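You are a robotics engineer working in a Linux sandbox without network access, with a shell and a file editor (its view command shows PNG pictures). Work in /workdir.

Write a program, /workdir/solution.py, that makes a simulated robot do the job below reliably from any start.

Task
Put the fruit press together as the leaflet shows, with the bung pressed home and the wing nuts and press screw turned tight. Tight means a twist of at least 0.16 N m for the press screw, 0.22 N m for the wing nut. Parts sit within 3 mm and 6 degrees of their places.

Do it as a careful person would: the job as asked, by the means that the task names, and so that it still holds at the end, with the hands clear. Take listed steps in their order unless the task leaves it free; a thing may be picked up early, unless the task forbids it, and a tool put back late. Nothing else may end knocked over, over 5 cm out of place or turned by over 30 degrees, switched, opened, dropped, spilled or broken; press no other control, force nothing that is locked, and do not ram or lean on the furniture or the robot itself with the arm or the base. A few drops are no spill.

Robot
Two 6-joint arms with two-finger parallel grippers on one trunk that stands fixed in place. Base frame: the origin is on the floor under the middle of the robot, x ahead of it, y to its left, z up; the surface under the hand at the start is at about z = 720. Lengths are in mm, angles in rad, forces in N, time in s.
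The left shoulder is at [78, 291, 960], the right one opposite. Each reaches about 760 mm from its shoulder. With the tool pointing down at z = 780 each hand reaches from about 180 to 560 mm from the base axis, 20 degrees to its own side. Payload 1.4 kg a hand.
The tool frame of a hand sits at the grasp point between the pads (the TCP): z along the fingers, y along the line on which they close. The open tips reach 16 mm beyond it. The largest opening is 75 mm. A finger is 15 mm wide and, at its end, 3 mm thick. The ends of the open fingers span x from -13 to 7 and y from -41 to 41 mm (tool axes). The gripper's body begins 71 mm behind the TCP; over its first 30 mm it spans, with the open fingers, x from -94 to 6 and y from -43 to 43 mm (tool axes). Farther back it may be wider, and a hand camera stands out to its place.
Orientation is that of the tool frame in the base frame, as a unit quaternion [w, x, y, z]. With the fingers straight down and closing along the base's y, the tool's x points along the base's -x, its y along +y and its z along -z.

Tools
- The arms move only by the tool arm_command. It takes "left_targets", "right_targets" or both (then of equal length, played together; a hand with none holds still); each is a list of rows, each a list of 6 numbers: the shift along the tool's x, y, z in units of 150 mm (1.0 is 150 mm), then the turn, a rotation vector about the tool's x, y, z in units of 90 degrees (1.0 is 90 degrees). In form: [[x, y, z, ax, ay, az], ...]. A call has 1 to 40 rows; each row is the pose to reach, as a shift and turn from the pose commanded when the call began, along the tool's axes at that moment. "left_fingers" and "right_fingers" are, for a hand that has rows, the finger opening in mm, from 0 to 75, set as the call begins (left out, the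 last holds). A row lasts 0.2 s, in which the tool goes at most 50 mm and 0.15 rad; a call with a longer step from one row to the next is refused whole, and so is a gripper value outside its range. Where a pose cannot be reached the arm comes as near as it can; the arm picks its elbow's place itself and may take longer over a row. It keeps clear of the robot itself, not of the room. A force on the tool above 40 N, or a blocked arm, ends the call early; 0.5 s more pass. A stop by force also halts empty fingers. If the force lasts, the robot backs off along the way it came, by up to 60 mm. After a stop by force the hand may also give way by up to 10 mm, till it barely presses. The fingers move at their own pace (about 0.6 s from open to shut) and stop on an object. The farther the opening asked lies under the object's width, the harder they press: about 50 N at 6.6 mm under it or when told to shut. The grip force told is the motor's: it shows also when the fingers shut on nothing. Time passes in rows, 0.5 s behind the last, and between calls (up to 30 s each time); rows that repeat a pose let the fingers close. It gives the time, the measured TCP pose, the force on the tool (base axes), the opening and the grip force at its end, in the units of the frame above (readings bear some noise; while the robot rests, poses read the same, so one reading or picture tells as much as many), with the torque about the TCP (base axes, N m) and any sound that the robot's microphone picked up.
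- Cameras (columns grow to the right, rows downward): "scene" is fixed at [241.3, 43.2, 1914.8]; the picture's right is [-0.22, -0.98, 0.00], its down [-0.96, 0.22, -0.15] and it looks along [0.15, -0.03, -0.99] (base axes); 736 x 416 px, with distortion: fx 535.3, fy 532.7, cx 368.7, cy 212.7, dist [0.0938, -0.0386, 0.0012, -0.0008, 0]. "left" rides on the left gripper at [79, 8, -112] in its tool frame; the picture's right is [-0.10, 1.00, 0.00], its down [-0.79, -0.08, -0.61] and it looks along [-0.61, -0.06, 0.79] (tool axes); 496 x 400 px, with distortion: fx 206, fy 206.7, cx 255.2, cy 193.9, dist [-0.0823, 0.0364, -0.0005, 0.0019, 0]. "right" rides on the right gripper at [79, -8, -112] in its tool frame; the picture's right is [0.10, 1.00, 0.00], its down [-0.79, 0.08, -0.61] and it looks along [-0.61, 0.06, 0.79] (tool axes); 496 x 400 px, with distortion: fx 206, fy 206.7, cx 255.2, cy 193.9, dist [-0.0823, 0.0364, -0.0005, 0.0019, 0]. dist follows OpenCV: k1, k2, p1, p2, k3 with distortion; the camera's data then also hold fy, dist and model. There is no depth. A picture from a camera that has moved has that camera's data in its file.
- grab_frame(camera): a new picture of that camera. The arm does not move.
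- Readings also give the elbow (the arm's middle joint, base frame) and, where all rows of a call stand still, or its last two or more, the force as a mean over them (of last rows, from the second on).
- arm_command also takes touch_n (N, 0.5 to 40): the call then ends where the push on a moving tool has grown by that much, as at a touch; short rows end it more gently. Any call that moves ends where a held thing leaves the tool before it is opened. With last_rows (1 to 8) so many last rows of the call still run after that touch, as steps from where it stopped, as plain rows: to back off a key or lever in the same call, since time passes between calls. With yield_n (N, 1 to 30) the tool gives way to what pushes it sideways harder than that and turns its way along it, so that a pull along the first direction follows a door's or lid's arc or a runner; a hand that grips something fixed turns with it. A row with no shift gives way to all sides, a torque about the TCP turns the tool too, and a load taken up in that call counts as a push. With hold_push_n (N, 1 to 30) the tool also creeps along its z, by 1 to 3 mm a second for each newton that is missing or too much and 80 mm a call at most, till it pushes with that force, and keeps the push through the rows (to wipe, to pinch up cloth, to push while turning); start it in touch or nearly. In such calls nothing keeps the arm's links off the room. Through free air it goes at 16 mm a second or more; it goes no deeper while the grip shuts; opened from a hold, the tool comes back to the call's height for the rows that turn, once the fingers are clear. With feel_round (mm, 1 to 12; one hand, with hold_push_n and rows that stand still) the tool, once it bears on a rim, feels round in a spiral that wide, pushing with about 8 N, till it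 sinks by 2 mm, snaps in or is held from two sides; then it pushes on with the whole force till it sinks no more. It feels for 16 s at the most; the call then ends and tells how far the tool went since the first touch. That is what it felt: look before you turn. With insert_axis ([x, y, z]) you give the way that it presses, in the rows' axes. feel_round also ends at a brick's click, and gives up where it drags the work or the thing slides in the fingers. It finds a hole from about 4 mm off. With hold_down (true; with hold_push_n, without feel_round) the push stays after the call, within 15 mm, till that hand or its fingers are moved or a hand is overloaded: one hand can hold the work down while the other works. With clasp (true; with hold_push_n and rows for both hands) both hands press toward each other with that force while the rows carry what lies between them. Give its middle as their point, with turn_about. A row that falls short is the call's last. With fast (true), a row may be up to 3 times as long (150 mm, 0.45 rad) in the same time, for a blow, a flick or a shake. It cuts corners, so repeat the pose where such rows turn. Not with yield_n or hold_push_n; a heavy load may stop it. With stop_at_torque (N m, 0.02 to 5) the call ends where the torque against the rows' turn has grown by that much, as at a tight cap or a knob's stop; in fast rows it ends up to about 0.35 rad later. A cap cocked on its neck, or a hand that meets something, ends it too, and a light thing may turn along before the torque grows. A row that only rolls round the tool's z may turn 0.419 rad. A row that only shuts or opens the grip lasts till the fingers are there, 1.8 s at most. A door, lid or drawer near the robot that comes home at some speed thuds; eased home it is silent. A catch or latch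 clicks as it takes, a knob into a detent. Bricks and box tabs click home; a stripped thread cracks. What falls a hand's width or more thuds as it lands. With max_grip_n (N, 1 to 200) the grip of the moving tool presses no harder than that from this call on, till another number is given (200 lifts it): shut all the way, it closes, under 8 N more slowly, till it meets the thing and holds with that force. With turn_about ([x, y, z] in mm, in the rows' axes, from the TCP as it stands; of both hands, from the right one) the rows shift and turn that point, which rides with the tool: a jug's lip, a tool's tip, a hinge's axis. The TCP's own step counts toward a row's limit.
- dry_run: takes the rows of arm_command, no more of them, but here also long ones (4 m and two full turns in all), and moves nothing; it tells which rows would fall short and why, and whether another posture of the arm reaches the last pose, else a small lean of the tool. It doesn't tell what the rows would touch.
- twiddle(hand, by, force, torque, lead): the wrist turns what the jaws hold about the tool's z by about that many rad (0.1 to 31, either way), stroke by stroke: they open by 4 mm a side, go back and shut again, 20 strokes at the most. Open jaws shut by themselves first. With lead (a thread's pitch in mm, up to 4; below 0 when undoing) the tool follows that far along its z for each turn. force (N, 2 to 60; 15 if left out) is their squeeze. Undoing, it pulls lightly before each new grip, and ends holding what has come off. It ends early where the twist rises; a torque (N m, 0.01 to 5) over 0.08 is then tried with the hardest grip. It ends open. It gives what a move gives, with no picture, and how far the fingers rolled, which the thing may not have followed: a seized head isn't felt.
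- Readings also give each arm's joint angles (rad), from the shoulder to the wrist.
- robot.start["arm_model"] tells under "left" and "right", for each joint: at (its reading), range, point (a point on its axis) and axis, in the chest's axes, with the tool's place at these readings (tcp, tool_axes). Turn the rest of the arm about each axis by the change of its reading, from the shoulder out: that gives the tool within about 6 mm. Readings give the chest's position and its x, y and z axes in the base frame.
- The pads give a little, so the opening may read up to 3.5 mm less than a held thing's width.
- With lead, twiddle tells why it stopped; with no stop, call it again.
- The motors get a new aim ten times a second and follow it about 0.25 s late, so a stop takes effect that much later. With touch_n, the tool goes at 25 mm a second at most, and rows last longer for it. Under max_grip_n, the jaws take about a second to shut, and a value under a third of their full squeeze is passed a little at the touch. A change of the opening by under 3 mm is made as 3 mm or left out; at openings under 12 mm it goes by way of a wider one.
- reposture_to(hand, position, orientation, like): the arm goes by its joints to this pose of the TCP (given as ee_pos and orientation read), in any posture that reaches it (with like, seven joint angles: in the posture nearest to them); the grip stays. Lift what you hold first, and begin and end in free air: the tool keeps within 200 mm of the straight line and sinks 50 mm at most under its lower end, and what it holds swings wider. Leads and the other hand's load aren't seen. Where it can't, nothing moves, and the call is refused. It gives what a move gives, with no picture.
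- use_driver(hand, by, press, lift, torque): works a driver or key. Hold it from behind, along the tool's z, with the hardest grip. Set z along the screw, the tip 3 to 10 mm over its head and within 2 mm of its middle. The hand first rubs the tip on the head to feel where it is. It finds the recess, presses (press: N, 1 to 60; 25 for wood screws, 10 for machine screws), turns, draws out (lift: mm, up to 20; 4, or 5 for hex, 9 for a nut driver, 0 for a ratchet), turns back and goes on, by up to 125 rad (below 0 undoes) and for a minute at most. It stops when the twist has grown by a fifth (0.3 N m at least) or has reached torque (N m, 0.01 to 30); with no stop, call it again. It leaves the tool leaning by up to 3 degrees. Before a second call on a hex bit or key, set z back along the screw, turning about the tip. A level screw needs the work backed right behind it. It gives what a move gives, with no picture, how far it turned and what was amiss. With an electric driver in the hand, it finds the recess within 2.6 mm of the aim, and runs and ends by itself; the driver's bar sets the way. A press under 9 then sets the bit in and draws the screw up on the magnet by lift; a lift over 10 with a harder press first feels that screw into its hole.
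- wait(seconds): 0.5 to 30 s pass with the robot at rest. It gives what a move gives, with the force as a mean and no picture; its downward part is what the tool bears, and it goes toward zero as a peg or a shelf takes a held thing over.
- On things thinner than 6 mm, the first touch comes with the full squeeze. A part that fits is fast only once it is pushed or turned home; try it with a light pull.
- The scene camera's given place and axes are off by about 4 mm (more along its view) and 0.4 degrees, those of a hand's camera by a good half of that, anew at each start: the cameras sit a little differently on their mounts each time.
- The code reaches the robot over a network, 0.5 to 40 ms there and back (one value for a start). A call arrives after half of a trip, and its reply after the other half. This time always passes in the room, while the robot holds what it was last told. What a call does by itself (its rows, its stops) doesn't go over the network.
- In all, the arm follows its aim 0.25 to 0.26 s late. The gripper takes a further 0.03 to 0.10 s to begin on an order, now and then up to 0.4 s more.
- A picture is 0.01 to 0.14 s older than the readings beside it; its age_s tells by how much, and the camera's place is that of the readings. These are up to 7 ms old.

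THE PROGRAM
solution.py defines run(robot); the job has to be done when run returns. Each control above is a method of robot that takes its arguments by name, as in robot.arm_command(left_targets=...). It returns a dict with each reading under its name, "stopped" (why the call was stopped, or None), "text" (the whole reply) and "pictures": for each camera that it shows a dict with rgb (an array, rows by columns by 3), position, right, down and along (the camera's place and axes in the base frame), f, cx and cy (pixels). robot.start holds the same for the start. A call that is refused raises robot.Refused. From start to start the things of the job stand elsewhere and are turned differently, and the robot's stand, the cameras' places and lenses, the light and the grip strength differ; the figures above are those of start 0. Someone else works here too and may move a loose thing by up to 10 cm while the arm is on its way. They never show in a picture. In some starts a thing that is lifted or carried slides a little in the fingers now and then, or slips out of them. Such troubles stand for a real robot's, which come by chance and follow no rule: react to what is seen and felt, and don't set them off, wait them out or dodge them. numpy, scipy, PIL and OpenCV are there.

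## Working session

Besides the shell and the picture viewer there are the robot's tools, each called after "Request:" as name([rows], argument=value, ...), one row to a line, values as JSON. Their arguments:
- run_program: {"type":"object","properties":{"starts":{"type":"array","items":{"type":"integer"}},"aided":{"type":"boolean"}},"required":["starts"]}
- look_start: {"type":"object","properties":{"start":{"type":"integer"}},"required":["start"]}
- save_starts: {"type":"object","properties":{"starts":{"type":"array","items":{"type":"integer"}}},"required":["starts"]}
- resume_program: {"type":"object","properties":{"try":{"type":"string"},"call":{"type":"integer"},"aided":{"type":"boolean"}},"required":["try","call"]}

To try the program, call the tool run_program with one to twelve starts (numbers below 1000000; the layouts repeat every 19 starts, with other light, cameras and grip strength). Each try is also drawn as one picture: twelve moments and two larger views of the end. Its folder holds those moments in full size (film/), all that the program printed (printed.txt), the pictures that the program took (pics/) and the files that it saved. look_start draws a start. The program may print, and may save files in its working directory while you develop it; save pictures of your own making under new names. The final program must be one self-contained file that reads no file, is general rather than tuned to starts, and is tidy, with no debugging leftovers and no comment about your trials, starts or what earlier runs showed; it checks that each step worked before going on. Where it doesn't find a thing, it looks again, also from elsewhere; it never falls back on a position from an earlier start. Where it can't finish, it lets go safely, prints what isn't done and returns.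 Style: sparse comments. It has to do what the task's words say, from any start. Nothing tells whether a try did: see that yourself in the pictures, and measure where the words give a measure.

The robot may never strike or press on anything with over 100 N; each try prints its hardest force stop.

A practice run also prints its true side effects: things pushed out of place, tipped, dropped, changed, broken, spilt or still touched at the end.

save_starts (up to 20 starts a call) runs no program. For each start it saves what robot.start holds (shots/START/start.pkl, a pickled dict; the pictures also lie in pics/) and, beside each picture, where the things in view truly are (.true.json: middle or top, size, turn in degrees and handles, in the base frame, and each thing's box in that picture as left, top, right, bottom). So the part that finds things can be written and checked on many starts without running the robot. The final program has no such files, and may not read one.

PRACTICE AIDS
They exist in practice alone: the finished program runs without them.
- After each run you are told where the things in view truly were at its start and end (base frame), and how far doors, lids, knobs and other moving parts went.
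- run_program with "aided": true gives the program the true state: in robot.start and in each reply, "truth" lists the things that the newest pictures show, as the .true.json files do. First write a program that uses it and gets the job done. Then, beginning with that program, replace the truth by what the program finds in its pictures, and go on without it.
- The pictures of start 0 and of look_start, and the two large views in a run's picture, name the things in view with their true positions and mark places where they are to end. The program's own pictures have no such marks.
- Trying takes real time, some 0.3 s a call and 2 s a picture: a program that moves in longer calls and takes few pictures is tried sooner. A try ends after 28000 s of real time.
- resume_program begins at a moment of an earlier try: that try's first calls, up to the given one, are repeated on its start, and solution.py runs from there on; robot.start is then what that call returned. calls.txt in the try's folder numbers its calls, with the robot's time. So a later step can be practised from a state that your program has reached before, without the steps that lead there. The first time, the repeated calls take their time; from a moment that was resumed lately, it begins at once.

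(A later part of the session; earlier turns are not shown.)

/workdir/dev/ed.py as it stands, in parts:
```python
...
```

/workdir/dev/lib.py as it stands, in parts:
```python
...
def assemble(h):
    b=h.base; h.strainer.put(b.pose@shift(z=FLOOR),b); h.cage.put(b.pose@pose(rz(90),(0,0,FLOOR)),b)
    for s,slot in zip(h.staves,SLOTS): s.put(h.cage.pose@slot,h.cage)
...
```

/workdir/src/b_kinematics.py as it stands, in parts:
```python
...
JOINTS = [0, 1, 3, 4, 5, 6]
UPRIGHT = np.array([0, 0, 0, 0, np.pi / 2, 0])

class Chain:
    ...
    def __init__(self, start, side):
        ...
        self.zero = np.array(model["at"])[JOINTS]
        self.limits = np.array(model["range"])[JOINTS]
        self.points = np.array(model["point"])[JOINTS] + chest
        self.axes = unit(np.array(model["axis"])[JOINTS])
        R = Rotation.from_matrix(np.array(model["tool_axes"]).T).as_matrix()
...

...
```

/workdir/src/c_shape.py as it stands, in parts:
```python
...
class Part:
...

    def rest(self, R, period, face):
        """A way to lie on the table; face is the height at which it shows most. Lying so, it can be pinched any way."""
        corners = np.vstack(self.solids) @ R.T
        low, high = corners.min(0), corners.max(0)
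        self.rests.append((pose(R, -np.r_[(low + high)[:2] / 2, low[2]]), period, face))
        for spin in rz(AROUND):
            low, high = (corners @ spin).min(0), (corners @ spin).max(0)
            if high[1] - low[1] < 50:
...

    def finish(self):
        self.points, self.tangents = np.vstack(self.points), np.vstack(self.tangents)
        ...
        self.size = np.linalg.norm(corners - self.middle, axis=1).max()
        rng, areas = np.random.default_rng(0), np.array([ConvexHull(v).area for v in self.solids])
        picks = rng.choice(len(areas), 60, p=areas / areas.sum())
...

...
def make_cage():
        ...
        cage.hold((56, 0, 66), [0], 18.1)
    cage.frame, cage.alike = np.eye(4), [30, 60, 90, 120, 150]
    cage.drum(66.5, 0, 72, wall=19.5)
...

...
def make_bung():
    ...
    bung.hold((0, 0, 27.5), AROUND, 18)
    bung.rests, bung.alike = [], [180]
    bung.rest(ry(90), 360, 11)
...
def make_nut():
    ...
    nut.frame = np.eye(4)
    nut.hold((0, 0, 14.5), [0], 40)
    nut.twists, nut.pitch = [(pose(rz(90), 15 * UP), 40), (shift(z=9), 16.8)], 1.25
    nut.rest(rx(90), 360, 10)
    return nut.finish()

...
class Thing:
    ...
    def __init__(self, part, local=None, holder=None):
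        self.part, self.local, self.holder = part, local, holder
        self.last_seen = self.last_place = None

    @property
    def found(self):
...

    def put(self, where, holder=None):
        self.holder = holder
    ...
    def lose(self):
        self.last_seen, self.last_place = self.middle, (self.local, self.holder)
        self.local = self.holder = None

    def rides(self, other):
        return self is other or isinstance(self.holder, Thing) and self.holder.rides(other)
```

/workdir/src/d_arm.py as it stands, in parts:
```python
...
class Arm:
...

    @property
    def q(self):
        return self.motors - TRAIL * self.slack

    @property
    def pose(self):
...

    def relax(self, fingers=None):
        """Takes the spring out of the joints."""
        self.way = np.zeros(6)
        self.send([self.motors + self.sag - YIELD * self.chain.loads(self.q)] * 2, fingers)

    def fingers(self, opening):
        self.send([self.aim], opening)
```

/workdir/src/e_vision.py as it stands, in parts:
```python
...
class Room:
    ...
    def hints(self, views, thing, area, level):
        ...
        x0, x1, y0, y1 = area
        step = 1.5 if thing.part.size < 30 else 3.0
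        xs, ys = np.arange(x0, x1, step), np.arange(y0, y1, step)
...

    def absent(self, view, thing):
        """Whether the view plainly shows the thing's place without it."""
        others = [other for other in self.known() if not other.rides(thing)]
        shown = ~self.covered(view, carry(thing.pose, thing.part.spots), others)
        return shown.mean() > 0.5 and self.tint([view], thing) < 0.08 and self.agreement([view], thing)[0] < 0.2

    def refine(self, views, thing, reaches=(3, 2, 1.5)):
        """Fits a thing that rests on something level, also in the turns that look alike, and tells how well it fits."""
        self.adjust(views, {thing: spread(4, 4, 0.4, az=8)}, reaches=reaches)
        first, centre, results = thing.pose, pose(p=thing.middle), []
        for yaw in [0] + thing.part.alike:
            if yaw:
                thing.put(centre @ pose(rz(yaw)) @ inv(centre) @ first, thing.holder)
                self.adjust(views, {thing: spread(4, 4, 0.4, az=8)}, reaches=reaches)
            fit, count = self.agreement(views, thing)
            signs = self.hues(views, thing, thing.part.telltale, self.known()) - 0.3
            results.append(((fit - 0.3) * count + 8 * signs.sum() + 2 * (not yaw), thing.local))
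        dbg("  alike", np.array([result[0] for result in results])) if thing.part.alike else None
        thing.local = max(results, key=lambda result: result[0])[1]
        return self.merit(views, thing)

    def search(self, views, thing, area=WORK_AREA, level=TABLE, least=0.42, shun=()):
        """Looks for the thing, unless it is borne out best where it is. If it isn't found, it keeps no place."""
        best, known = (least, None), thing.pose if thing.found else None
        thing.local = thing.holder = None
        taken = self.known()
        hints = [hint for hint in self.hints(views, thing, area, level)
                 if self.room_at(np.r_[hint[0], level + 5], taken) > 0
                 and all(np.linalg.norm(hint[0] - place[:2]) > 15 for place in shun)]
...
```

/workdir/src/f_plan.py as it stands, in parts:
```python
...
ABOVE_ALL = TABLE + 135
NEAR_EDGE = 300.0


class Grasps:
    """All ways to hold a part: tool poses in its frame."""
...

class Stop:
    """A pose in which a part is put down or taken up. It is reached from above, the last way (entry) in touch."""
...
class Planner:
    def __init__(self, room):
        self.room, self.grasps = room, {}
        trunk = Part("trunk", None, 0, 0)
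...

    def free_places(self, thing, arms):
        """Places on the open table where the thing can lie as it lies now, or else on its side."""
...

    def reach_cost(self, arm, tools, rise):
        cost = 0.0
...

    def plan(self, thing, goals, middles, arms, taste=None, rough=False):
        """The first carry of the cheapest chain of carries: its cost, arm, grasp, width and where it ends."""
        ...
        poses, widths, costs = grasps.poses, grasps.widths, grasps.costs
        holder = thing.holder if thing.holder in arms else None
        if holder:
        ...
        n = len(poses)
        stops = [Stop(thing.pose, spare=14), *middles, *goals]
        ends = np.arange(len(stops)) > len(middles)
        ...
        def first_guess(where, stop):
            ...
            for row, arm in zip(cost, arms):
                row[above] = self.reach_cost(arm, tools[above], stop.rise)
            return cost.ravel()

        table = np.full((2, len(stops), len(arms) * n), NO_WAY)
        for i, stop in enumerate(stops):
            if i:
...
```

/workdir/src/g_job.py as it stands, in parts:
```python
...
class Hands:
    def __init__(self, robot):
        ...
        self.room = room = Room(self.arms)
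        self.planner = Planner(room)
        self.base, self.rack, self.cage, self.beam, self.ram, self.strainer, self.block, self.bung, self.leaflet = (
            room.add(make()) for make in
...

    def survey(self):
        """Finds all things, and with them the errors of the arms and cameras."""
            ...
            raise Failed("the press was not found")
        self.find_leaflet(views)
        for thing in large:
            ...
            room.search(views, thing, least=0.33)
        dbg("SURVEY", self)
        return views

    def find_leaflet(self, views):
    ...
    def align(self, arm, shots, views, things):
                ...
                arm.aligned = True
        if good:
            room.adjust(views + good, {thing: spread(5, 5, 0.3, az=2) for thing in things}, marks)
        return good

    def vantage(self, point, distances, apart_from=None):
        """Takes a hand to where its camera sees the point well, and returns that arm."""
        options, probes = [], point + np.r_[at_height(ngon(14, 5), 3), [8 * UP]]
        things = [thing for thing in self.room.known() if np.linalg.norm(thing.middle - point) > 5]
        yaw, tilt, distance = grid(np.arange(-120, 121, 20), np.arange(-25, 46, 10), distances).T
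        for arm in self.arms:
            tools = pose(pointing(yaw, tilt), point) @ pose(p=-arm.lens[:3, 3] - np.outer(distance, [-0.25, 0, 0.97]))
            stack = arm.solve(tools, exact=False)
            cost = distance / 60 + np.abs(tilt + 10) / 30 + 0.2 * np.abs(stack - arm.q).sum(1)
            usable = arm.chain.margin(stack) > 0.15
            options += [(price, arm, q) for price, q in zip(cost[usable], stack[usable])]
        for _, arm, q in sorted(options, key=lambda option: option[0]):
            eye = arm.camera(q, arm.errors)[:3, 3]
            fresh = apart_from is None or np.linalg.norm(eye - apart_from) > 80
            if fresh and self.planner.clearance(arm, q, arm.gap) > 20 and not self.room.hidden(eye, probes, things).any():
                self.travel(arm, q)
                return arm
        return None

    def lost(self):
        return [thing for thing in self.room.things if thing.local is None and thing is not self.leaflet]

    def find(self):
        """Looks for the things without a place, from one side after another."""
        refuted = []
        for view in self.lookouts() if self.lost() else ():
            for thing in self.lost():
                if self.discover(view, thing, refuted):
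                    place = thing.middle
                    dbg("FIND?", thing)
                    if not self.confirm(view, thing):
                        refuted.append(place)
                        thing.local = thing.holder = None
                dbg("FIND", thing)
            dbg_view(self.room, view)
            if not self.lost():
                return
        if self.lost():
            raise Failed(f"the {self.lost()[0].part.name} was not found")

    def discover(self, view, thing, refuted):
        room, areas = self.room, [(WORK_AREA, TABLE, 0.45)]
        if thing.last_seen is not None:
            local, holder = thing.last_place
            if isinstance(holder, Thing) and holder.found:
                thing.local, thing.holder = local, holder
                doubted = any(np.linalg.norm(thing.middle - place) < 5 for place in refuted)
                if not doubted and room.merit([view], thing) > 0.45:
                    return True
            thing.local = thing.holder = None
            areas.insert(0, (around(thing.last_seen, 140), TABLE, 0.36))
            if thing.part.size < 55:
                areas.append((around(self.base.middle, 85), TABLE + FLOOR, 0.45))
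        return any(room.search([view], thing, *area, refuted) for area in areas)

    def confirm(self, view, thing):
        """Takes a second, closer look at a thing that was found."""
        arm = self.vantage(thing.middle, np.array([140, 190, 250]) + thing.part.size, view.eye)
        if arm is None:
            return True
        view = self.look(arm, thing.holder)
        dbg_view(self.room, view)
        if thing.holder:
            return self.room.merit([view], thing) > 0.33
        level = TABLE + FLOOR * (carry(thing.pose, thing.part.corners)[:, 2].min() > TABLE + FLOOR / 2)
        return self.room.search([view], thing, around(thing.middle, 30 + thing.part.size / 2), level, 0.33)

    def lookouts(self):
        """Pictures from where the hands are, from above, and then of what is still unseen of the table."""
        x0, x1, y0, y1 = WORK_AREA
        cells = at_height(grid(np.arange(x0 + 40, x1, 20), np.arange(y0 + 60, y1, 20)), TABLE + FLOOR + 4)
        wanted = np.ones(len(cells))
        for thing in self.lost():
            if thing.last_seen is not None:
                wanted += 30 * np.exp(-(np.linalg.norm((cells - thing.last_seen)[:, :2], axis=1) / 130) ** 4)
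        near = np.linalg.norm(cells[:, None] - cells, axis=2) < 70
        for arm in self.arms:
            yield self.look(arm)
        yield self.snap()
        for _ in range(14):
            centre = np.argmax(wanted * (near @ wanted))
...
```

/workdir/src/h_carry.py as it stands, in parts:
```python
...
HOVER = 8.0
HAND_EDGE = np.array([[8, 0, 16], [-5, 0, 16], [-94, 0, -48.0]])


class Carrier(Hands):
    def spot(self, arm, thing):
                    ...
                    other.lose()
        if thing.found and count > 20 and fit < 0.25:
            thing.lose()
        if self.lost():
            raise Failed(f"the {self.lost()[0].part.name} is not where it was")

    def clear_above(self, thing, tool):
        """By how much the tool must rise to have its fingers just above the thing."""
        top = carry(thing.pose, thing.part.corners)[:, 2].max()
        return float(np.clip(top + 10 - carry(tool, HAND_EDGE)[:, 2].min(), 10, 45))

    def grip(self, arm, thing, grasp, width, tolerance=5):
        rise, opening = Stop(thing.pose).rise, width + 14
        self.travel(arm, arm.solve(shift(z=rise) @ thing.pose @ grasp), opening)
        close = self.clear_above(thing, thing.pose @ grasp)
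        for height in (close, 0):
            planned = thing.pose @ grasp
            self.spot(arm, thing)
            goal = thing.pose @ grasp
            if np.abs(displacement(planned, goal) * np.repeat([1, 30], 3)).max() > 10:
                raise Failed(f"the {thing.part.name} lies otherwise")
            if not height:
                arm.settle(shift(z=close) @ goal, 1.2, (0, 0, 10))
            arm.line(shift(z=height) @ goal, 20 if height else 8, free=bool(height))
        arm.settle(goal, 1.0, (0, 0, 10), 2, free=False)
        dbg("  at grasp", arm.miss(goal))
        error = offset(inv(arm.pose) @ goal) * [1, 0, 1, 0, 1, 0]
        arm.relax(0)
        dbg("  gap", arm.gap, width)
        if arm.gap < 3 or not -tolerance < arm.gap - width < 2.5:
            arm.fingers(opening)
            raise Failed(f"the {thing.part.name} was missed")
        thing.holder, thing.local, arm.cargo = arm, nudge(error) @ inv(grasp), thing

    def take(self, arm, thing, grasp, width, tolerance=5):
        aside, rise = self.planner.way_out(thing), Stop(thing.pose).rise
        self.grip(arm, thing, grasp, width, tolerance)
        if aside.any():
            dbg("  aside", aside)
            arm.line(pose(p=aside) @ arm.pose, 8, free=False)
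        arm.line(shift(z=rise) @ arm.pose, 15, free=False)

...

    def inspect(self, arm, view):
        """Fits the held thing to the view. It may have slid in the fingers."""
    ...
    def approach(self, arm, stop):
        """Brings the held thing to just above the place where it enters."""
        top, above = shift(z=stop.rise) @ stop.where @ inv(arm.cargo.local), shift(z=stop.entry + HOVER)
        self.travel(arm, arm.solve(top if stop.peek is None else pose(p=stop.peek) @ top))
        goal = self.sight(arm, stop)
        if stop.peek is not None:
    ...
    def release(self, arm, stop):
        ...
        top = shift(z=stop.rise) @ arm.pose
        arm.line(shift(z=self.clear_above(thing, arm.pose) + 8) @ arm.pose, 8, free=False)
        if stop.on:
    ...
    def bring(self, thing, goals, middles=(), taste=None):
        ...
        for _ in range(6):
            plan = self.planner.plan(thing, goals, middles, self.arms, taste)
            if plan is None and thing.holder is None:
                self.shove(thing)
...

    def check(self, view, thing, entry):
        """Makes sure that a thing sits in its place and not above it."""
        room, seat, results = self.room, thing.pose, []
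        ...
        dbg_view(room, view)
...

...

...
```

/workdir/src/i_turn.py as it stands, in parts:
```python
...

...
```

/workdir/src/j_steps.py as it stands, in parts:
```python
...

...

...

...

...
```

```bash
cd /workdir; PYTHONPATH=dev python3 - <<'EOF'
from ed import *
sub('b_kinematics.py',"""        self.limits = np.array(model["range"])[JOINTS]
""","""        self.limits = np.array(model["range"])[JOINTS]
        self.limits[0, 1] = min(self.limits[0, 1], SWING_ACROSS)
""")
sub('b_kinematics.py',"""UPRIGHT =""","""SWING_ACROSS = 1.22
UPRIGHT =""")
EOF
cd dev; (timeout 550 python3 p6.py 0 > ../tmp/p6a.txt &  timeout 550 python3 p6.py 1 > ../tmp/p6b.txt; wait); sort -n ../tmp/p6a.txt ../tmp/p6b.txt
```

```text
0 n1 0 level: l r135 n0 | r r206 n0  LEAN: l r703 n22 0.9 l25 t10 hd-111 | r r805 n16 1.4 l-25 t45 hd59
0 n1 1 level: l r135 n0 | r r206 n3 1.4 l0 t40 hd99  LEAN: l r703 n26 0.9 l25 t5 hd-81 | r r805 n63 0.8 l-25 t40 hd99
4 b 0 level: l r24 n0 | r r60 n7 1.2 l0 t30 hd30  LEAN: l r154 n5 1.5 l12 t40 hd-50 | r r421 n29 0.5 l25 t25 hd0
4 b 1 level: l r24 n0 | r r60 n13 0.7 l0 t40 hd60  LEAN: l r154 n0 | r r421 n47 0.5 l25 t35 hd20
5 n0 0 level: l r13 n0 | r r34 n3 0.8 l0 t40 hd44  LEAN: l r83 n5 1.0 l-25 t40 hd4 | r r215 n69 0.4 l-25 t45 hd94
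5 n0 1 level: l r13 n0 | r r34 n4 0.8 l0 t40 hd44  LEAN: l r83 n0 | r r215 n39 0.5 l-25 t55 hd94
5 n1 0 level: l r36 n0 | r r184 n0  LEAN: l r276 n0 | r r775 n2 1.6 l12 t10 hd-4
5 n1 1 level: l r36 n0 | r r184 n0  LEAN: l r276 n0 | r r775 n26 1.3 l25 t15 hd-4
8 n0 0 level: l r90 n0 | r r116 n0  LEAN: l r558 n0 | r r665 n0
8 n0 1 level: l r90 n0 | r r116 n1 1.7 l0 t40 hd96  LEAN: l r558 n2 1.7 l25 t0 hd-104 | r r665 n7 1.1 l-12 t40 hd86
9 b 0 level: l r0 n0 | r r367 n0  LEAN: l r0 n0 | r r1241 n28 1.1 l25 t5 hd-29
9 b 1 level: l r0 n0 | r r367 n20 0.3 l0 t10 hd11  LEAN: l r0 n0 | r r1241 n132 0.5 l25 t15 hd1
9 n0 0 level: l r12 n0 | r r257 n0  LEAN: l r72 n0 | r r857 n2 1.8 l-12 t15 hd-4
9 n0 1 level: l r12 n0 | r r257 n1 1.8 l0 t40 hd96  LEAN: l r72 n0 | r r857 n5 1.5 l-25 t45 hd76
12 b 0 level: l r0 n0 | r r12 n0  LEAN: l r0 n0 | r r80 n19 0.4 l-25 t45 hd54
12 b 1 level: l r0 n0 | r r12 n0  LEAN: l r0 n0 | r r80 n28 0.4 l-25 t45 hd54
12 n1 0 level: l r0 n0 | r r6 n0  LEAN: l r0 n0 | r r50 n19 0.5 l25 t50 hd-3
12 n1 1 level: l r0 n0 | r r6 n0  LEAN: l r0 n0 | r r50 n21 0.5 l-25 t55 hd67
13 b 0 level: l r0 n0 | r r58 n0  LEAN: l r0 n0 | r r404 n8 0.7 l25 t40 hd26
13 b 1 level: l r0 n0 | r r58 n30 0.3 l0 t35 hd-4  LEAN: l r0 n0 | r r404 n227 0.4 l12 t40 hd36
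14 b 0 level: l r51 n38 0.6 l0 t40 hd-116 | r r394 n298 0.0 l0 t-5 hd64  LEAN: l r301 n274 0.5 l25 t55 hd-146 | r r1462 n1112 0.4 l-12 t45 hd-56
14 b 1 level: l r51 n43 0.5 l0 t50 hd-126 | r r394 n308 0.0 l0 t-5 hd64  LEAN: l r301 n295 0.5 l-25 t50 hd-96 | r r1462 n1125 0.4 l-12 t45 hd-56
14 n1 0 level: l r0 n0 | r r345 n0  LEAN: l r0 n0 | r r1114 n2 1.6 l12 t30 hd19
14 n1 1 level: l r0 n0 | r r345 n9 1.2 l0 t25 hd-1  LEAN: l r0 n0 | r r1114 n65 0.8 l25 t25 hd-1
17 b 0 level: l r80 n0 | r r21 n0  LEAN: l r518 n2 1.9 l-25 t15 hd9 | r r128 n0
17 b 1 level: l r80 n0 | r r21 n0  LEAN: l r518 n0 | r r128 n0
18 b 0 level: l r18 n0 | r r131 n1 1.8 l0 t25 hd-38  LEAN: l r107 n0 | r r691 n28 0.7 l12 t10 hd-38
18 b 1 level: l r18 n0 | r r131 n0  LEAN: l r107 n0 | r r691 n9 1.3 l12 t-10 hd-68
18 n1 0 level: l r327 n7 1.1 l0 t45 hd-19 | r r177 n5 1.2 l0 t45 hd-19  LEAN: l r1015 n151 0.7 l25 t20 hd-69 | r r782 n135 0.8 l-25 t-5 hd141
18 n1 1 level: l r327 n13 0.7 l0 t50 hd-29 | r r177 n14 0.8 l0 t45 hd-29  LEAN: l r1015 n188 0.6 l25 t45 hd-49 | r r782 n148 0.8 l-25 t-15 hd151
```

```bash
cd /workdir; PYTHONPATH=dev python3 - <<'EOF'
from ed import *
# parts
swap('c_shape.py',"    def rest(self, R, period, face):","    def finish(self):",'''    def rest(self, R, period, face):
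        """A way to lie on the table; face is the height at which it shows most."""
        corners = np.vstack(self.solids) @ R.T
        low, high = corners.min(0), corners.max(0)
        self.rests.append((pose(R, -np.r_[(low + high)[:2] / 2, low[2]]), period, face))

''')
sub('c_shape.py',"np.eye(4), [30, 60, 90, 120, 150]","np.eye(4), list(pose(rz([30, 60, 90, 120, 150])))")
sub('c_shape.py',"bung.rests, bung.alike = [], [180]","bung.rests, bung.alike = [], [pose(rx(180), 31.6 * UP)]")
sub('c_shape.py',"""    nut.hold((0, 0, 14.5), [0], 40)
""","""    nut.hold((0, 0, 14.5), [0], 40)
    nut.hold((0, 0, 14.5), [-15, 15], 39.6, 0.6)
    nut.alike = list(pose(rz([-30, -15, 15, 30])))
""")
sub('c_shape.py',"""        self.last_seen = self.last_place = None
""","""        self.last_seen = self.last_place = None
        self.sought = False
""")
sub('c_shape.py',"""    def put(self, where, holder=None):""","""    @property
    def corners(self):
        return carry(self.pose, self.part.corners)

    def put(self, where, holder=None):""")
sub('c_shape.py',"""        self.local = self.holder = None

    def rides""","""        self.local, self.holder, self.sought = None, None, False

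    def rides""")
# vision
swap('e_vision.py',"    def absent(self","    def search(self",'''    def absent(self, view, thing):
        """Whether the view plainly shows the thing's place without it."""
        others, place = [other for other in self.known() if not other.rides(thing)], thing.local
        if self.covered(view, carry(thing.pose, thing.part.spots), others).mean() > 0.3 or self.tint([view], thing) > 0.08:
            return False
        fit = self.agreement([view], thing)[0]
        self.adjust([view], {thing: spread(3, 3, 1, az=3)}, reaches=(6, 4, 2))
        fit, thing.local = max(fit, self.agreement([view], thing)[0] - 0.1), place
        return fit < 0.2

    def refine(self, views, thing, reaches=(3, 2, 1.5)):
        """Fits a thing that rests on something level, also in the turns that look alike, and tells how well it fits."""
        self.adjust(views, {thing: spread(4, 4, 0.4, az=8)}, reaches=reaches)
        first, floor, results = thing.pose, thing.corners[:, 2].min(), []
        for other in [None] + thing.part.alike:
            if other is not None:
                thing.put(first @ other, thing.holder)
                if thing.corners[:, 2].min() < floor - 1:
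                    continue
                self.adjust(views, {thing: spread(4, 4, 0.4, az=8)}, reaches=reaches)
            fit, count = self.agreement(views, thing)
            signs = self.hues(views, thing, thing.part.telltale, self.known()) - 0.3
            results.append(((fit - 0.3) * count + 8 * signs.sum() + 2 * (other is None), thing.local))
        dbg("  alike", np.array([result[0] for result in results])) if thing.part.alike else None
        thing.local = max(results, key=lambda result: result[0])[1]
        return self.merit(views, thing)

''')
# planning
swap('f_plan.py',"class Grasps:","class Stop:",'''def fingertips(gap):
    """The corners of the fingers' ends and of the gripper's body, in the tool frame."""
    half = np.asarray(gap, float)[..., None, None] / 2
    corners = np.array([[8, 2, 16], [-5, 2, 16], [-94, 26, -48.0]]) + half * [0, 1, 0]
    return np.concatenate([corners, corners * [1, -1, 1]], -2)


def grasps_of(part, holds, room, arm):
    """All ways to take a part by these holds: tool poses in its frame, widths and costs."""
    poses, widths, costs = [], [], []
    spins = pose(pointing(0, np.arange(-180, 180, 5.0)))
    for (frame, width, cost), flip, (x, z, extra) in itertools.product(holds, (0, 180), BITES):
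        ways = frame @ pose(rz(flip)) @ spins @ shift(-x, 0, -z)
        hand = arm.hand_balls(width + 10)
        balls = np.concatenate([carry(ways, hand[:, :3]), np.tile(hand[:, 3:], (len(ways), 1, 1))], -1)
        ways = ways[room.clearance(balls, [Thing(part, np.eye(4))], 3, floor=False) > 2.5]
        poses += list(ways)
        widths += [width] * len(ways)
        costs += [cost + extra] * len(ways)
    return np.array(poses), np.array(widths), np.array(costs)


def pinches_of(thing):
    """Ways to pinch a small thing anyhow as it lies, also with the hand leaned sideways."""
    yaw, lean, tilt = grid(np.arange(0, 360, 7.5), (-30, -20, -10, 0, 10, 20, 30), np.arange(-30, 60, 5)).T
    corners = (thing.corners - thing.middle) @ rz(yaw)
    low, high = corners.min(1), corners.max(1)
    widths, centres = (high - low)[:, 1], thing.middle + (rz(yaw) @ (low + high)[..., None])[..., 0] / 2
    tools = pose(rz(yaw) @ rx(lean) @ pointing(0, tilt), centres) @ shift(-1.5, 0, -11.5)
    lift = thing.corners[:, 2].min() + 2 - carry(tools, fingertips(widths + PINCH_SPARE))[..., 2].min(1)
    tools[:, 2, 3] += np.maximum(lift, 0)
    costs = (widths - widths.min()) / 25 + (lean / 40) ** 2 + np.maximum(lift, 0) / 6
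    return inv(thing.pose) @ tools[lift < 7], widths[lift < 7], costs[lift < 7]


''')
sub('f_plan.py',"NEAR_EDGE = 300.0\n","NEAR_EDGE = 300.0\nSPARE, PINCH_SPARE = 14.0, 9.0\n")
sub('f_plan.py',"self.room, self.grasps = room, {}","self.room, self.grasps, self.shunned = room, {}, []")
swap('f_plan.py',"    def free_places(self","    def reach_cost",'''    def free_places(self, thing):
        """Places on the open table for a small thing, each in many turns."""
        spots = at_height(grid(np.arange(NEAR_EDGE + 40, 520, 20), np.arange(-330, 431, 20)), TABLE + 20)
        balls = np.c_[spots, np.zeros(len(spots))][:, None]
        rooms = self.room.clearance(balls, self.obstacles(thing), 110, floor=False) - thing.part.size
        reaches = np.array([np.abs(np.linalg.norm((spots - arm.chain.shoulder)[:, :2], axis=1) - 340) for arm in self.room.arms])
        best = {np.argmax(np.where(rooms > 30, rooms - 0.3 * reach, -NO_WAY)) for reach in (*reaches, reaches.max(0))}
        return [on_table(*spots[k, :2], yaw) for k in best for yaw in range(0, 360, 30)]

    def lay_downs(self, thing):
        return [Stop(place @ thing.part.rests[-1][0], spare=12) for place in self.free_places(thing)]

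''')
swap('f_plan.py',"    def plan(self","        holder = thing.holder if",'''    def plan(self, thing, goals, middles=(), taste=None, rough=False):
        """The first carry of the cheapest chain of carries: its cost, arm, grasp, width and where it ends."""
        part, arms, pinched = thing.part, self.room.arms, rough and thing.part.small
        if (part, rough) not in self.grasps:
            self.grasps[part, rough] = grasps_of(part, part.holds + part.pinches * rough, self.room, arms[0])
        poses, widths, costs = pinches_of(thing) if pinched else self.grasps[part, rough]
''')
sub('f_plan.py',"Stop(thing.pose, spare=14)","Stop(thing.pose, spare=PINCH_SPARE if pinched else SPARE)")
sub('f_plan.py',"""                row[above] = self.reach_cost(arm, tools[above], stop.rise)
""","""                row[above] = self.reach_cost(arm, tools[above], stop.rise)
                for tool in [tool for user, tool in self.shunned if user is arm]:
                    near = np.linalg.norm(tools[:, :3, 3] - tool[:3, 3], axis=1) < 20
                    row += 0.7 * near * ((tools[:, :3, :3] * tool[:3, :3]).sum((1, 2)) > 2.9)
""")
sub('c_shape.py',"""        rng, areas =""","""        self.small = self.size < 30
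        rng, areas =""")
sub('e_vision.py',"1.5 if thing.part.size < 30 else 3.0","1.5 if thing.part.small else 3.0")
sub('d_arm.py',"""    def relax(self, fingers=None):""","""    def relax(self, fingers=None, **options):""")
sub('d_arm.py',"self.chain.loads(self.q)] * 2, fingers)","self.chain.loads(self.q)] * 2, fingers, **options)")
sub('d_arm.py',"""    def fingers(self, opening):
        self.send([self.aim], opening)""","""    def fingers(self, opening, **options):
        self.send([self.aim], opening, **options)""")
# carrying
sub('h_carry.py',"""HAND_EDGE = np.array([[8, 0, 16], [-5, 0, 16], [-94, 0, -48.0]])
""","""TIP = np.array([2.5, 0, 11.0])
""")
sub('i_turn.py',"TIP = np.array([2.5, 0, 11.0])\n","")
swap('h_carry.py',"        if thing.found and count > 20","    def inspect(",'''        if thing.found and count > 20 and fit < 0.25:
            thing.lose()
        if self.lost():
            raise Failed(f"the {self.lost()[0].part.name} is not where it was")

    def clear_above(self, thing, tool, gap):
        """By how much the tool must rise to have its fingers just above the thing."""
        return float(np.clip(thing.corners[:, 2].max() + 10 - carry(tool, fingertips(gap))[:, 2].min(), 10, 45))

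    def grip(self, arm, thing, grasp, width, pinch=False):
        """Goes down on the thing and shuts the fingers; a pinch is gentle, and of any width."""
        rise, opening = Stop(thing.pose).rise, width + (PINCH_SPARE if pinch else SPARE)
        self.trying = arm, thing.pose @ grasp
        self.travel(arm, arm.solve(shift(z=rise) @ thing.pose @ grasp), opening)
        close = self.clear_above(thing, thing.pose @ grasp, opening)
        for height in (close, 0):
            planned = thing.pose @ grasp
            self.spot(arm, thing)
            goal = thing.pose @ grasp
            if np.abs(displacement(planned, goal) * np.repeat([1, 50], 3)).max() > 10:
                self.trying = None
                raise Failed(f"the {thing.part.name} lies otherwise")
            if not height:
                arm.settle(shift(z=close) @ goal, 1.2, TIP)
            arm.line(shift(z=height) @ goal, 20 if height else 8, free=bool(height))
        arm.settle(goal, 1.0, TIP, 2, free=False)
        dbg("  at grasp", arm.miss(goal))
        low = carry(goal, fingertips(opening))[:, 2].min() - thing.corners[:, 2].min()
        if thing.part.small and low < 5:
            arm.follow(arm.solve(pose(p=np.outer([0.5, 1], -(low + 2) * UP)) @ goal), (TIP, -1.0 * UP), False)
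            dbg("  on table", arm.miss(goal), low)
            arm.fingers(0, max_grip_n=12 if pinch else 200)
        error = offset(inv(arm.pose) @ goal) * [1, 0, 1, 0, 1, 0]
        arm.relax(0, max_grip_n=12 if pinch else 200)
        dbg("  gap", arm.gap, width, arm.miss(goal))
        if arm.gap < 2.5 or not pinch and not -5 < arm.gap - width < 2.5:
            arm.fingers(opening)
            raise Failed(f"the {thing.part.name} was missed")
        thing.holder, thing.local, arm.cargo = arm, nudge(error) @ inv(grasp), thing

    def take(self, arm, thing, grasp, width, pinch=False):
        aside, rise = self.planner.way_out(thing), Stop(thing.pose).rise
        self.grip(arm, thing, grasp, width, pinch)
        if aside.any():
            dbg("  aside", aside)
            arm.line(pose(p=aside) @ arm.pose, 8, free=False)
        arm.line(shift(z=rise) @ arm.pose, 15, free=False)

    def shove(self, thing):
        """Takes a thing that can't be taken properly by any hold to a better place."""
        small, lie = thing.part.small, pose(p=-np.r_[thing.middle[:2], thing.corners[:, 2].min()]) @ thing.pose
        stops = [Stop(place @ lie) for place in self.planner.free_places(thing)[::2]] if small else self.planner.roomier(thing)
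        plan = stops and self.planner.plan(thing, stops, rough=True)
        if not plan:
            raise Failed(f"no way to take the {thing.part.name}")
        _, arm, grasp, width, stop = plan
        if small:
            self.take(arm, thing, grasp, width, pinch=True)
            self.travel(arm, arm.solve(shift(z=stop.rise) @ stop.where @ inv(thing.local)))
        else:
            self.grip(arm, thing, grasp, width)
        arm.line(stop.where @ inv(thing.local), 10, free=False)
        self.release(arm, stop)
        thing.lose()
        self.find()

''')
sub('h_carry.py',"self.clear_above(thing, arm.pose) + 8","self.clear_above(thing, arm.pose, arm.gap) + 8")
sub('h_carry.py',"""        top, above = shift(z=stop.rise) @ stop.where @ inv(arm.cargo.local), shift(z=stop.entry + HOVER)
""","""        top, above = shift(z=stop.rise) @ stop.where @ inv(arm.cargo.local), shift(z=stop.entry + HOVER)
        self.trying = arm, stop.where @ inv(arm.cargo.local)
""")
sub('h_carry.py',"""            plan = self.planner.plan(thing, goals, middles, self.arms, taste)
""","""            self.need(thing)
            plan = self.planner.plan(thing, goals(), middles(), taste)
""") if 0 else None
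sub('h_carry.py',"""            plan = self.planner.plan(thing, goals, middles, self.arms, taste)
""","""            self.need(thing)
            plan = self.planner.plan(thing, goals, middles, taste)
""")
swap('h_carry.py',"    def withdraw(self):",None,'''    def withdraw(self):
        """After a mishap: takes the hands straight up, with what they still hold."""
        for arm in self.arms:
            low = carry(arm.pose, fingertips(arm.gap))[:, 2].min()
            if arm.cargo and arm.gap < 2.5:
                arm.cargo.lose()
                arm.cargo = None
            if arm.cargo:
                low = min(low, arm.cargo.corners[:, 2].min())
            if low < ABOVE_ALL - 10:
                arm.line(shift(z=ABOVE_ALL - low) @ arm.pose, 15, free=False)

    def attempt(self, step, *details):
        """Does a step; after a mishap, again and by preference in another way."""
        self.planner.shunned = []
        for tries_left in range(7, -1, -1):
            try:
                self.trying = None
                self.withdraw()
                self.find()
                return step(*details)
            except Failed as why:
                dbg("FAILED", why)
                self.planner.shunned += [self.trying] if self.trying else []
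                if not tries_left:
                    raise
''')
sub('i_turn.py',"if depth > 8 or depth > 1.5 and self.captive(arm):","if 1.5 < depth < stop.entry + 4 and (depth > 12 or self.captive(arm)):")
sub('i_turn.py',"""                arm.relax(0)
""","""                arm.relax(0, max_grip_n=200)
""")
# looking
swap('g_job.py',"    def survey(self):","        self.find_leaflet(views)",'''    def tour(self, arm, lean):
        """Pictures of the whole table by the hand's camera."""
        shots = []
        for place, yaw, tilt in SURVEY:
            arm.sweep([self.posture(arm, place, yaw + lean, tilt + abs(lean) / 2)], fingers=75, rest=2)
            shots.append(self.snap(arm))
        arm.sweep([self.posture(arm, (380, 300, 1030), 0, 15), self.posture(arm, *PARK)])
        return shots

    def survey(self):
        """Finds all things, and with them the errors of the arms and cameras."""
        room = self.room
        views = [self.view(self.robot.start["pictures"]["scene"])]
        for arm in self.arms:
            arm.sweep([self.posture(arm, *PARK)])
        views.append(self.snap())
        large = [self.base, self.rack, self.cage, self.beam, self.ram, self.strainer, self.block]
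        for lean in (0, 20, -20):
            shots = {arm: self.tour(arm, lean) for arm in self.arms}
            for least in (0.42, 0.42, 0.36, 0.3):
                for thing in large:
                    if not thing.found:
                        room.search(views, thing, least=least)
                for arm in self.arms:
                    views += self.align(arm, shots[arm], views, [thing for thing in large if thing.found])
                if all(thing.found for thing in large) and (least < 0.4 or not any(shots.values())):
                    break
            if self.base.found and all(arm.aligned for arm in self.arms):
                break
        else:
            raise Failed("the press was not found")
''')
sub('g_job.py',"""        if good:
            room.adjust(views + good,""","""        if arm.aligned:
            room.adjust(views + good,""")
sub('g_job.py',"""        dbg("SURVEY", self)
        return views
""","""        dbg("SURVEY", self)
        self.find(views)
""")
swap('g_job.py',"    def vantage(self","    def discover(",'''    def vantage(self, point, distances, apart_from=None):
        """Takes a hand to where its camera sees the point well, and returns that arm."""
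        options, probes = [], point + np.r_[at_height(ngon(12, 5), 3), [6 * UP]]
        things = [thing for thing in self.room.known() if np.linalg.norm(thing.middle - point) > 5]
        yaw, tilt, distance = grid(np.arange(-160, 161, 20), np.arange(-45, 46, 10), distances).T
        for arm in self.arms:
            tools = pose(pointing(yaw, tilt), point) @ pose(p=-arm.lens[:3, 3] - np.outer(distance, [-0.25, 0, 0.97]))
            stack = arm.solve(tools, exact=False)
            cost = distance / 60 + np.abs(tilt + 10) / 30 + 0.2 * np.abs(stack - arm.q).sum(1)
            usable = arm.chain.margin(stack) > 0.15
            options += [(price, arm, q, eye) for price, q, eye in zip(cost[usable], stack[usable], carry(tools[usable], [arm.lens[:3, 3]])[:, 0])]
        options = [(price + 1.5 * self.room.hidden(eye, probes, things).sum(), arm, q) for price, arm, q, eye in options
                   if apart_from is None or np.linalg.norm(eye - apart_from) > 80]
        for price, arm, q in sorted(options, key=lambda option: option[0]):
            if price < 11 and self.planner.clearance(arm, q, arm.gap) > 20:
                self.travel(arm, q)
                return arm
        return None

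    def lost(self):
        """The things without a place that have not been looked for since."""
        return [thing for thing in self.room.things if thing.local is None and not thing.sought]

    def need(self, thing):
        if not thing.found:
            thing.sought = (thing.holder or thing).sought = False
            raise Failed(f"the {thing.part.name} was not found")

    def find(self, earlier=()):
        """Looks for the things without a place, from one side after another."""
        refuted = []
        for view in self.lookouts(earlier) if self.lost() else ():
            for thing in self.lost():
                if self.discover(view, thing, refuted):
                    place = thing.middle
                    dbg("FIND?", thing)
                    if not self.confirm(view, thing):
                        refuted.append(place)
                        thing.local = thing.holder = None
                dbg("FIND", thing)
            dbg_view(self.room, view)
            if not self.lost():
                return
        for thing in self.lost():
            thing.sought = True

''')
swap('g_job.py',"    def discover(",None,'''    def discover(self, view, thing, refuted):
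        room, areas = self.room, [(WORK_AREA, TABLE, 0.45)]
        if thing.last_seen is not None:
            local, holder = thing.last_place
            if isinstance(holder, Thing) and holder.found:
                thing.local, thing.holder = local, holder
                doubted = any(np.linalg.norm(thing.middle - place) < 5 for place in refuted)
                room.adjust([view], {thing: spread(2, 2, 1, az=2)})
                if not doubted and room.merit([view], thing) > 0.45:
                    return True
            thing.local = thing.holder = None
            areas.insert(0, (around(thing.last_seen, 140), TABLE, 0.36))
            ledges = [(self.base, FLOOR, 85), (self.rack, 29, 85), (self.beam, 15.5, 115)]
            areas += [(around(ledge.middle, half), ledge.pose[2, 3] + height, 0.45)
                      for ledge, height, half in ledges[:3 if thing.part.small else thing.part.size < 55] if ledge.found]
        return any(room.search([view], thing, *area, refuted) for area in areas)

    def confirm(self, view, thing):
        """Takes a second, closer look at a thing that was found."""
        arm = self.vantage(thing.middle, np.array([140, 190, 250]) + thing.part.size, view.eye)
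        if arm is None:
            return True
        view = self.look(arm, thing.holder)
        dbg_view(self.room, view)
        if thing.holder:
            return self.room.merit([view], thing) > 0.33
        level = thing.corners[:, 2].min()
        return self.room.search([view], thing, around(thing.middle, 30 + thing.part.size / 2), level if level > TABLE + 8 else TABLE, 0.33)

    def lookouts(self, earlier):
        """Pictures from where the hands are, from above, and then of what is still unseen of the table."""
        room, (x0, x1, y0, y1) = self.room, WORK_AREA
        cells = at_height(grid(np.arange(x0 + 40, x1, 15), np.arange(y0 + 30, y1, 15)), TABLE + 10)
        cells[np.linalg.norm((cells - self.base.middle)[:, :2], axis=1) < 90, 2] += FLOOR
        cells = cells[room.clearance(np.c_[cells, 0 * cells[:, 0]][:, None], room.known(), floor=False) > 6]
        wanted = np.ones(len(cells))
        for thing in self.lost():
            if thing.last_seen is not None:
                wanted += 30 * np.exp(-(np.linalg.norm((cells - thing.last_seen)[:, :2], axis=1) / 130) ** 4)
        near = np.linalg.norm(cells[:, None] - cells, axis=2) < 60

        def seen(view):
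            wanted[(np.linalg.norm(cells - view.eye, axis=1) < 480) & ~room.covered(view, cells)] *= 0.25
            return view

        for view in earlier:
            seen(view)
        for arm in [] if earlier else sorted(self.arms, key=lambda arm: arm.pose[2, 3]) + [None]:
            yield self.look(arm)
        for _ in range(16):
            centre = np.argmax(wanted * (near @ wanted))
            wanted[centre] = 0
            arm = self.vantage(cells[centre], (200, 260, 330))
            if arm:
                yield seen(self.look(arm))
            else:
                wanted[near[centre]] *= 0.5
''')
sub('g_job.py',"""        self.planner = Planner(room)
""","""        self.planner, self.trying = Planner(room), None
""")
sub('j_steps.py',"self.planner.free_places(self.bung, self.arms)","self.planner.lay_downs(self.bung)")
sub('j_steps.py',"""    def fit_bung(self):
""","""    def fit_bung(self):
        self.need(self.bung)
""")
sub('j_steps.py',"goals, middles, self.arms, upright_hand)","goals, middles, upright_hand)")
swap('j_steps.py',"    def fit_ram(self):","    def fit_beam",'''    def fit_ram(self):
        goals = [Stop(pose(rz(yaw), (0, 0, FLOOR + 20)), self.base, 78) for yaw in (0, 120, 240)]
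        arm, stop, goal = self.bring(self.ram, goals)
        self.lower(arm, shift(z=7) @ goal, stop.entry - 7)
        goal = self.sight(arm, stop)
        arm.settle(shift(z=4) @ goal, 0.5, arm.foot)
        self.lower(arm, goal, 0)
        self.release(arm, stop)

    def stand_nut(self, nut):
        """Stands a nut on its foot in the open. Let go at a slant, it tips onto its foot."""
        self.need(nut)
        if slant(nut.pose) > 10 or nut.holder in self.arms:
            goals = [Stop(place @ pose(rx(lean), 8.4 * np.sin(np.radians(abs(lean))) * UP), lands=place, cost=(lean / 40) ** 2, spare=12)
                     for place in self.planner.free_places(nut)[::2] for lean in (0, -20, 20, -30, 30)]
            self.place(nut, goals, self.planner.lay_downs(nut))

''')
swap('j_steps.py',"    def fit_nut(self","    def fit_screw",'''    def fit_nut(self, nut, side):
        self.need(nut)
        if nut.holder is not self.base:
            if nut.holder is None:
                self.stand_nut(nut)
            goals = [Stop(pose(rz(yaw), (0, side * POST, STUD_TOP - 7)), self.base, 7) for yaw in range(0, 360, 15)]
            arm, stop, goal = self.bring(nut, goals, (), upright_hand)
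            self.enter(arm, stop, goal)
            self.release(arm, stop)
        self.wind(nut, TABLE + BEAM_TOP)

''')
swap('h_carry.py',"    def check(self","    def withdraw",'''    def check(self, view, thing, entry):
        """Makes sure that a thing sits in its place, and not above or beside it."""
        room, seat, results = self.room, thing.pose, []
        beside = grid(span(4, 1), span(4, 1), [0]) if thing is self.ram else [[0, 0, 0]]
        for shifts in (beside, np.outer(np.arange(5, entry + 12, 1.5), UP)):
            room.choose([view], thing, pose(p=shifts) @ seat, 1.0)
            room.adjust([view], {thing: spread(0.7, 0.7, 1.5, 1.5, 1.5, 1)})
            fit, count = room.agreement([view], thing)
            results.append((fit, count, thing.pose))
            dbg("PLACED", thing, offset(inv(seat) @ thing.pose) * np.repeat([1, 57.3], 3), *room.agreement([view], thing))
            thing.put(seat, thing.holder)
        dbg_view(room, view)
        fit, count, where = results[int(results[1][0] > 1.15 * results[0][0] + 3 / (results[0][1] + 1))]
        if fit < 0.3 and count > 15:
            thing.lose()
            raise Failed(f"the {thing.part.name} is not in its place")
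        aside = carry(where, thing.part.middle)[:2] - thing.middle[:2]
        if where[2, 3] > seat[2, 3] + 4 or thing is self.ram and np.linalg.norm(aside) > 2:
            thing.put(where, thing.holder)
            raise Failed(f"the {thing.part.name} is not seated")

''')
EOF
grep -n 'HAND_EDGE\|self.arms, \|part.corners)' src/*.py | grep -v 'def \|self.arms, self'
cat > dev/p10.py <<'EOF'
from lib import *
CASES=[(0,'n0'),(0,'n1'),(3,'n0'),(4,'b'),(5,'n0'),(5,'n1'),(8,'b'),(8,'n0'),(9,'b'),(9,'n0'),(12,'b'),(12,'n1'),(13,'b'),(13,'n1'),(14,'n1'),(16,'n0'),(17,'b'),(18,'b'),(18,'n1')]
class Got(BaseException): pass
for st,w in CASES[int(sys.argv[1])::2]:
    h=job(RUNS[st],st,'survey' if st!=17 else 'strainer'); t=h.bung if w=='b' else h.nuts[int(w[1])]
    if w!='b': keep=h.beam.pose; assemble(h); h.beam.put(keep)
    else: h.strainer.put(on_table(384,477))
    def take(arm,thing,grasp,width,pinch=False):
        M=thing.pose@grasp; print(st,w,'pinch' if pinch else 'proper',arm.side,tilt_of(M),'lean %.0f w %.0f'%(np.degrees(np.arcsin(M[2,1])),width),DEV['log'].getvalue().split('\n')[-2].split()[-24:][:0],[l.split(' carries')[0].split()[-1] for l in DEV['log'].getvalue().split('\n') if 'plan' in l],'%.1fs'%(time.time()-t0),flush=True); raise Got
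    h.take=take; DEV['log']=io.StringIO(); t0=time.time()
    try: h.fit_bung() if w=='b' else h.stand_nut(t)
    except Got: pass
    except Failed as e: print(st,w,e,'%.1fs'%(time.time()-t0))
EOF
cd dev; (timeout 550 python3 p10.py 0 > ../tmp/p6a.txt &  timeout 550 python3 p10.py 1 > ../tmp/p6b.txt; wait); sort -n ../tmp/p6a.txt ../tmp/p6b.txt
```

```text
src/c_shape.py:314:        return carry(self.pose, self.part.corners)
src/g_job.py:252:        for arm in [] if earlier else sorted(self.arms, key=lambda arm: arm.pose[2, 3]) + [None]:
src/i_turn.py:89:        for arm, (frame, width), flip in itertools.product(self.arms, thing.part.twists, (0, 180)):
0 n0 proper left (hd 1 tilt 45) lean 0 w 40 [] ['6.32'] 1.3s
0 n1 pinch right (hd 90 tilt 35) lean 0 w 29 [] ['4.03'] 2.3s
3 n0 proper left (hd -70 tilt 45) lean 0 w 40 [] ['7.23'] 1.1s
4 b pinch right (hd 15 tilt 30) lean 10 w 20 [] ['3.32'] 2.3s
5 n0 pinch right (hd 45 tilt 40) lean 0 w 35 [] ['3.58'] 0.8s
5 n1 pinch right (hd -8 tilt 5) lean 20 w 23 [] ['4.41'] 1.8s
8 b pinch left (hd -135 tilt -0) lean 0 w 34 [] ['2.84'] 3.2s
8 n0 pinch right (hd 98 tilt 40) lean 0 w 34 [] ['4.61'] 1.7s
9 b no way to take the bung 1.0s
9 n0 pinch right (hd 90 tilt 40) lean -0 w 32 [] ['4.45'] 1.3s
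12 b pinch right (hd 45 tilt 55) lean -10 w 18 [] ['3.31'] 1.1s
12 n1 pinch right (hd 7 tilt 55) lean -10 w 40 [] ['4.99'] 0.4s
13 b pinch right (hd 22 tilt 35) lean 10 w 21 [] ['4.05'] 1.2s
13 n1 pinch right (hd -0 tilt 25) lean 0 w 39 [] ['4.00'] 2.0s
14 n1 pinch right (hd 0 tilt 25) lean -0 w 35 [] ['4.10'] 1.3s
16 n0 proper right (hd -50 tilt -5) lean 0 w 40 [] ['3.48'] 0.3s
17 b no way to take the bung 1.9s
18 b pinch right (hd -38 tilt 10) lean 10 w 28 [] ['3.88'] 2.8s
18 n1 pinch left (hd -30 tilt 50) lean 0 w 21 [] ['3.01'] 2.4s
```

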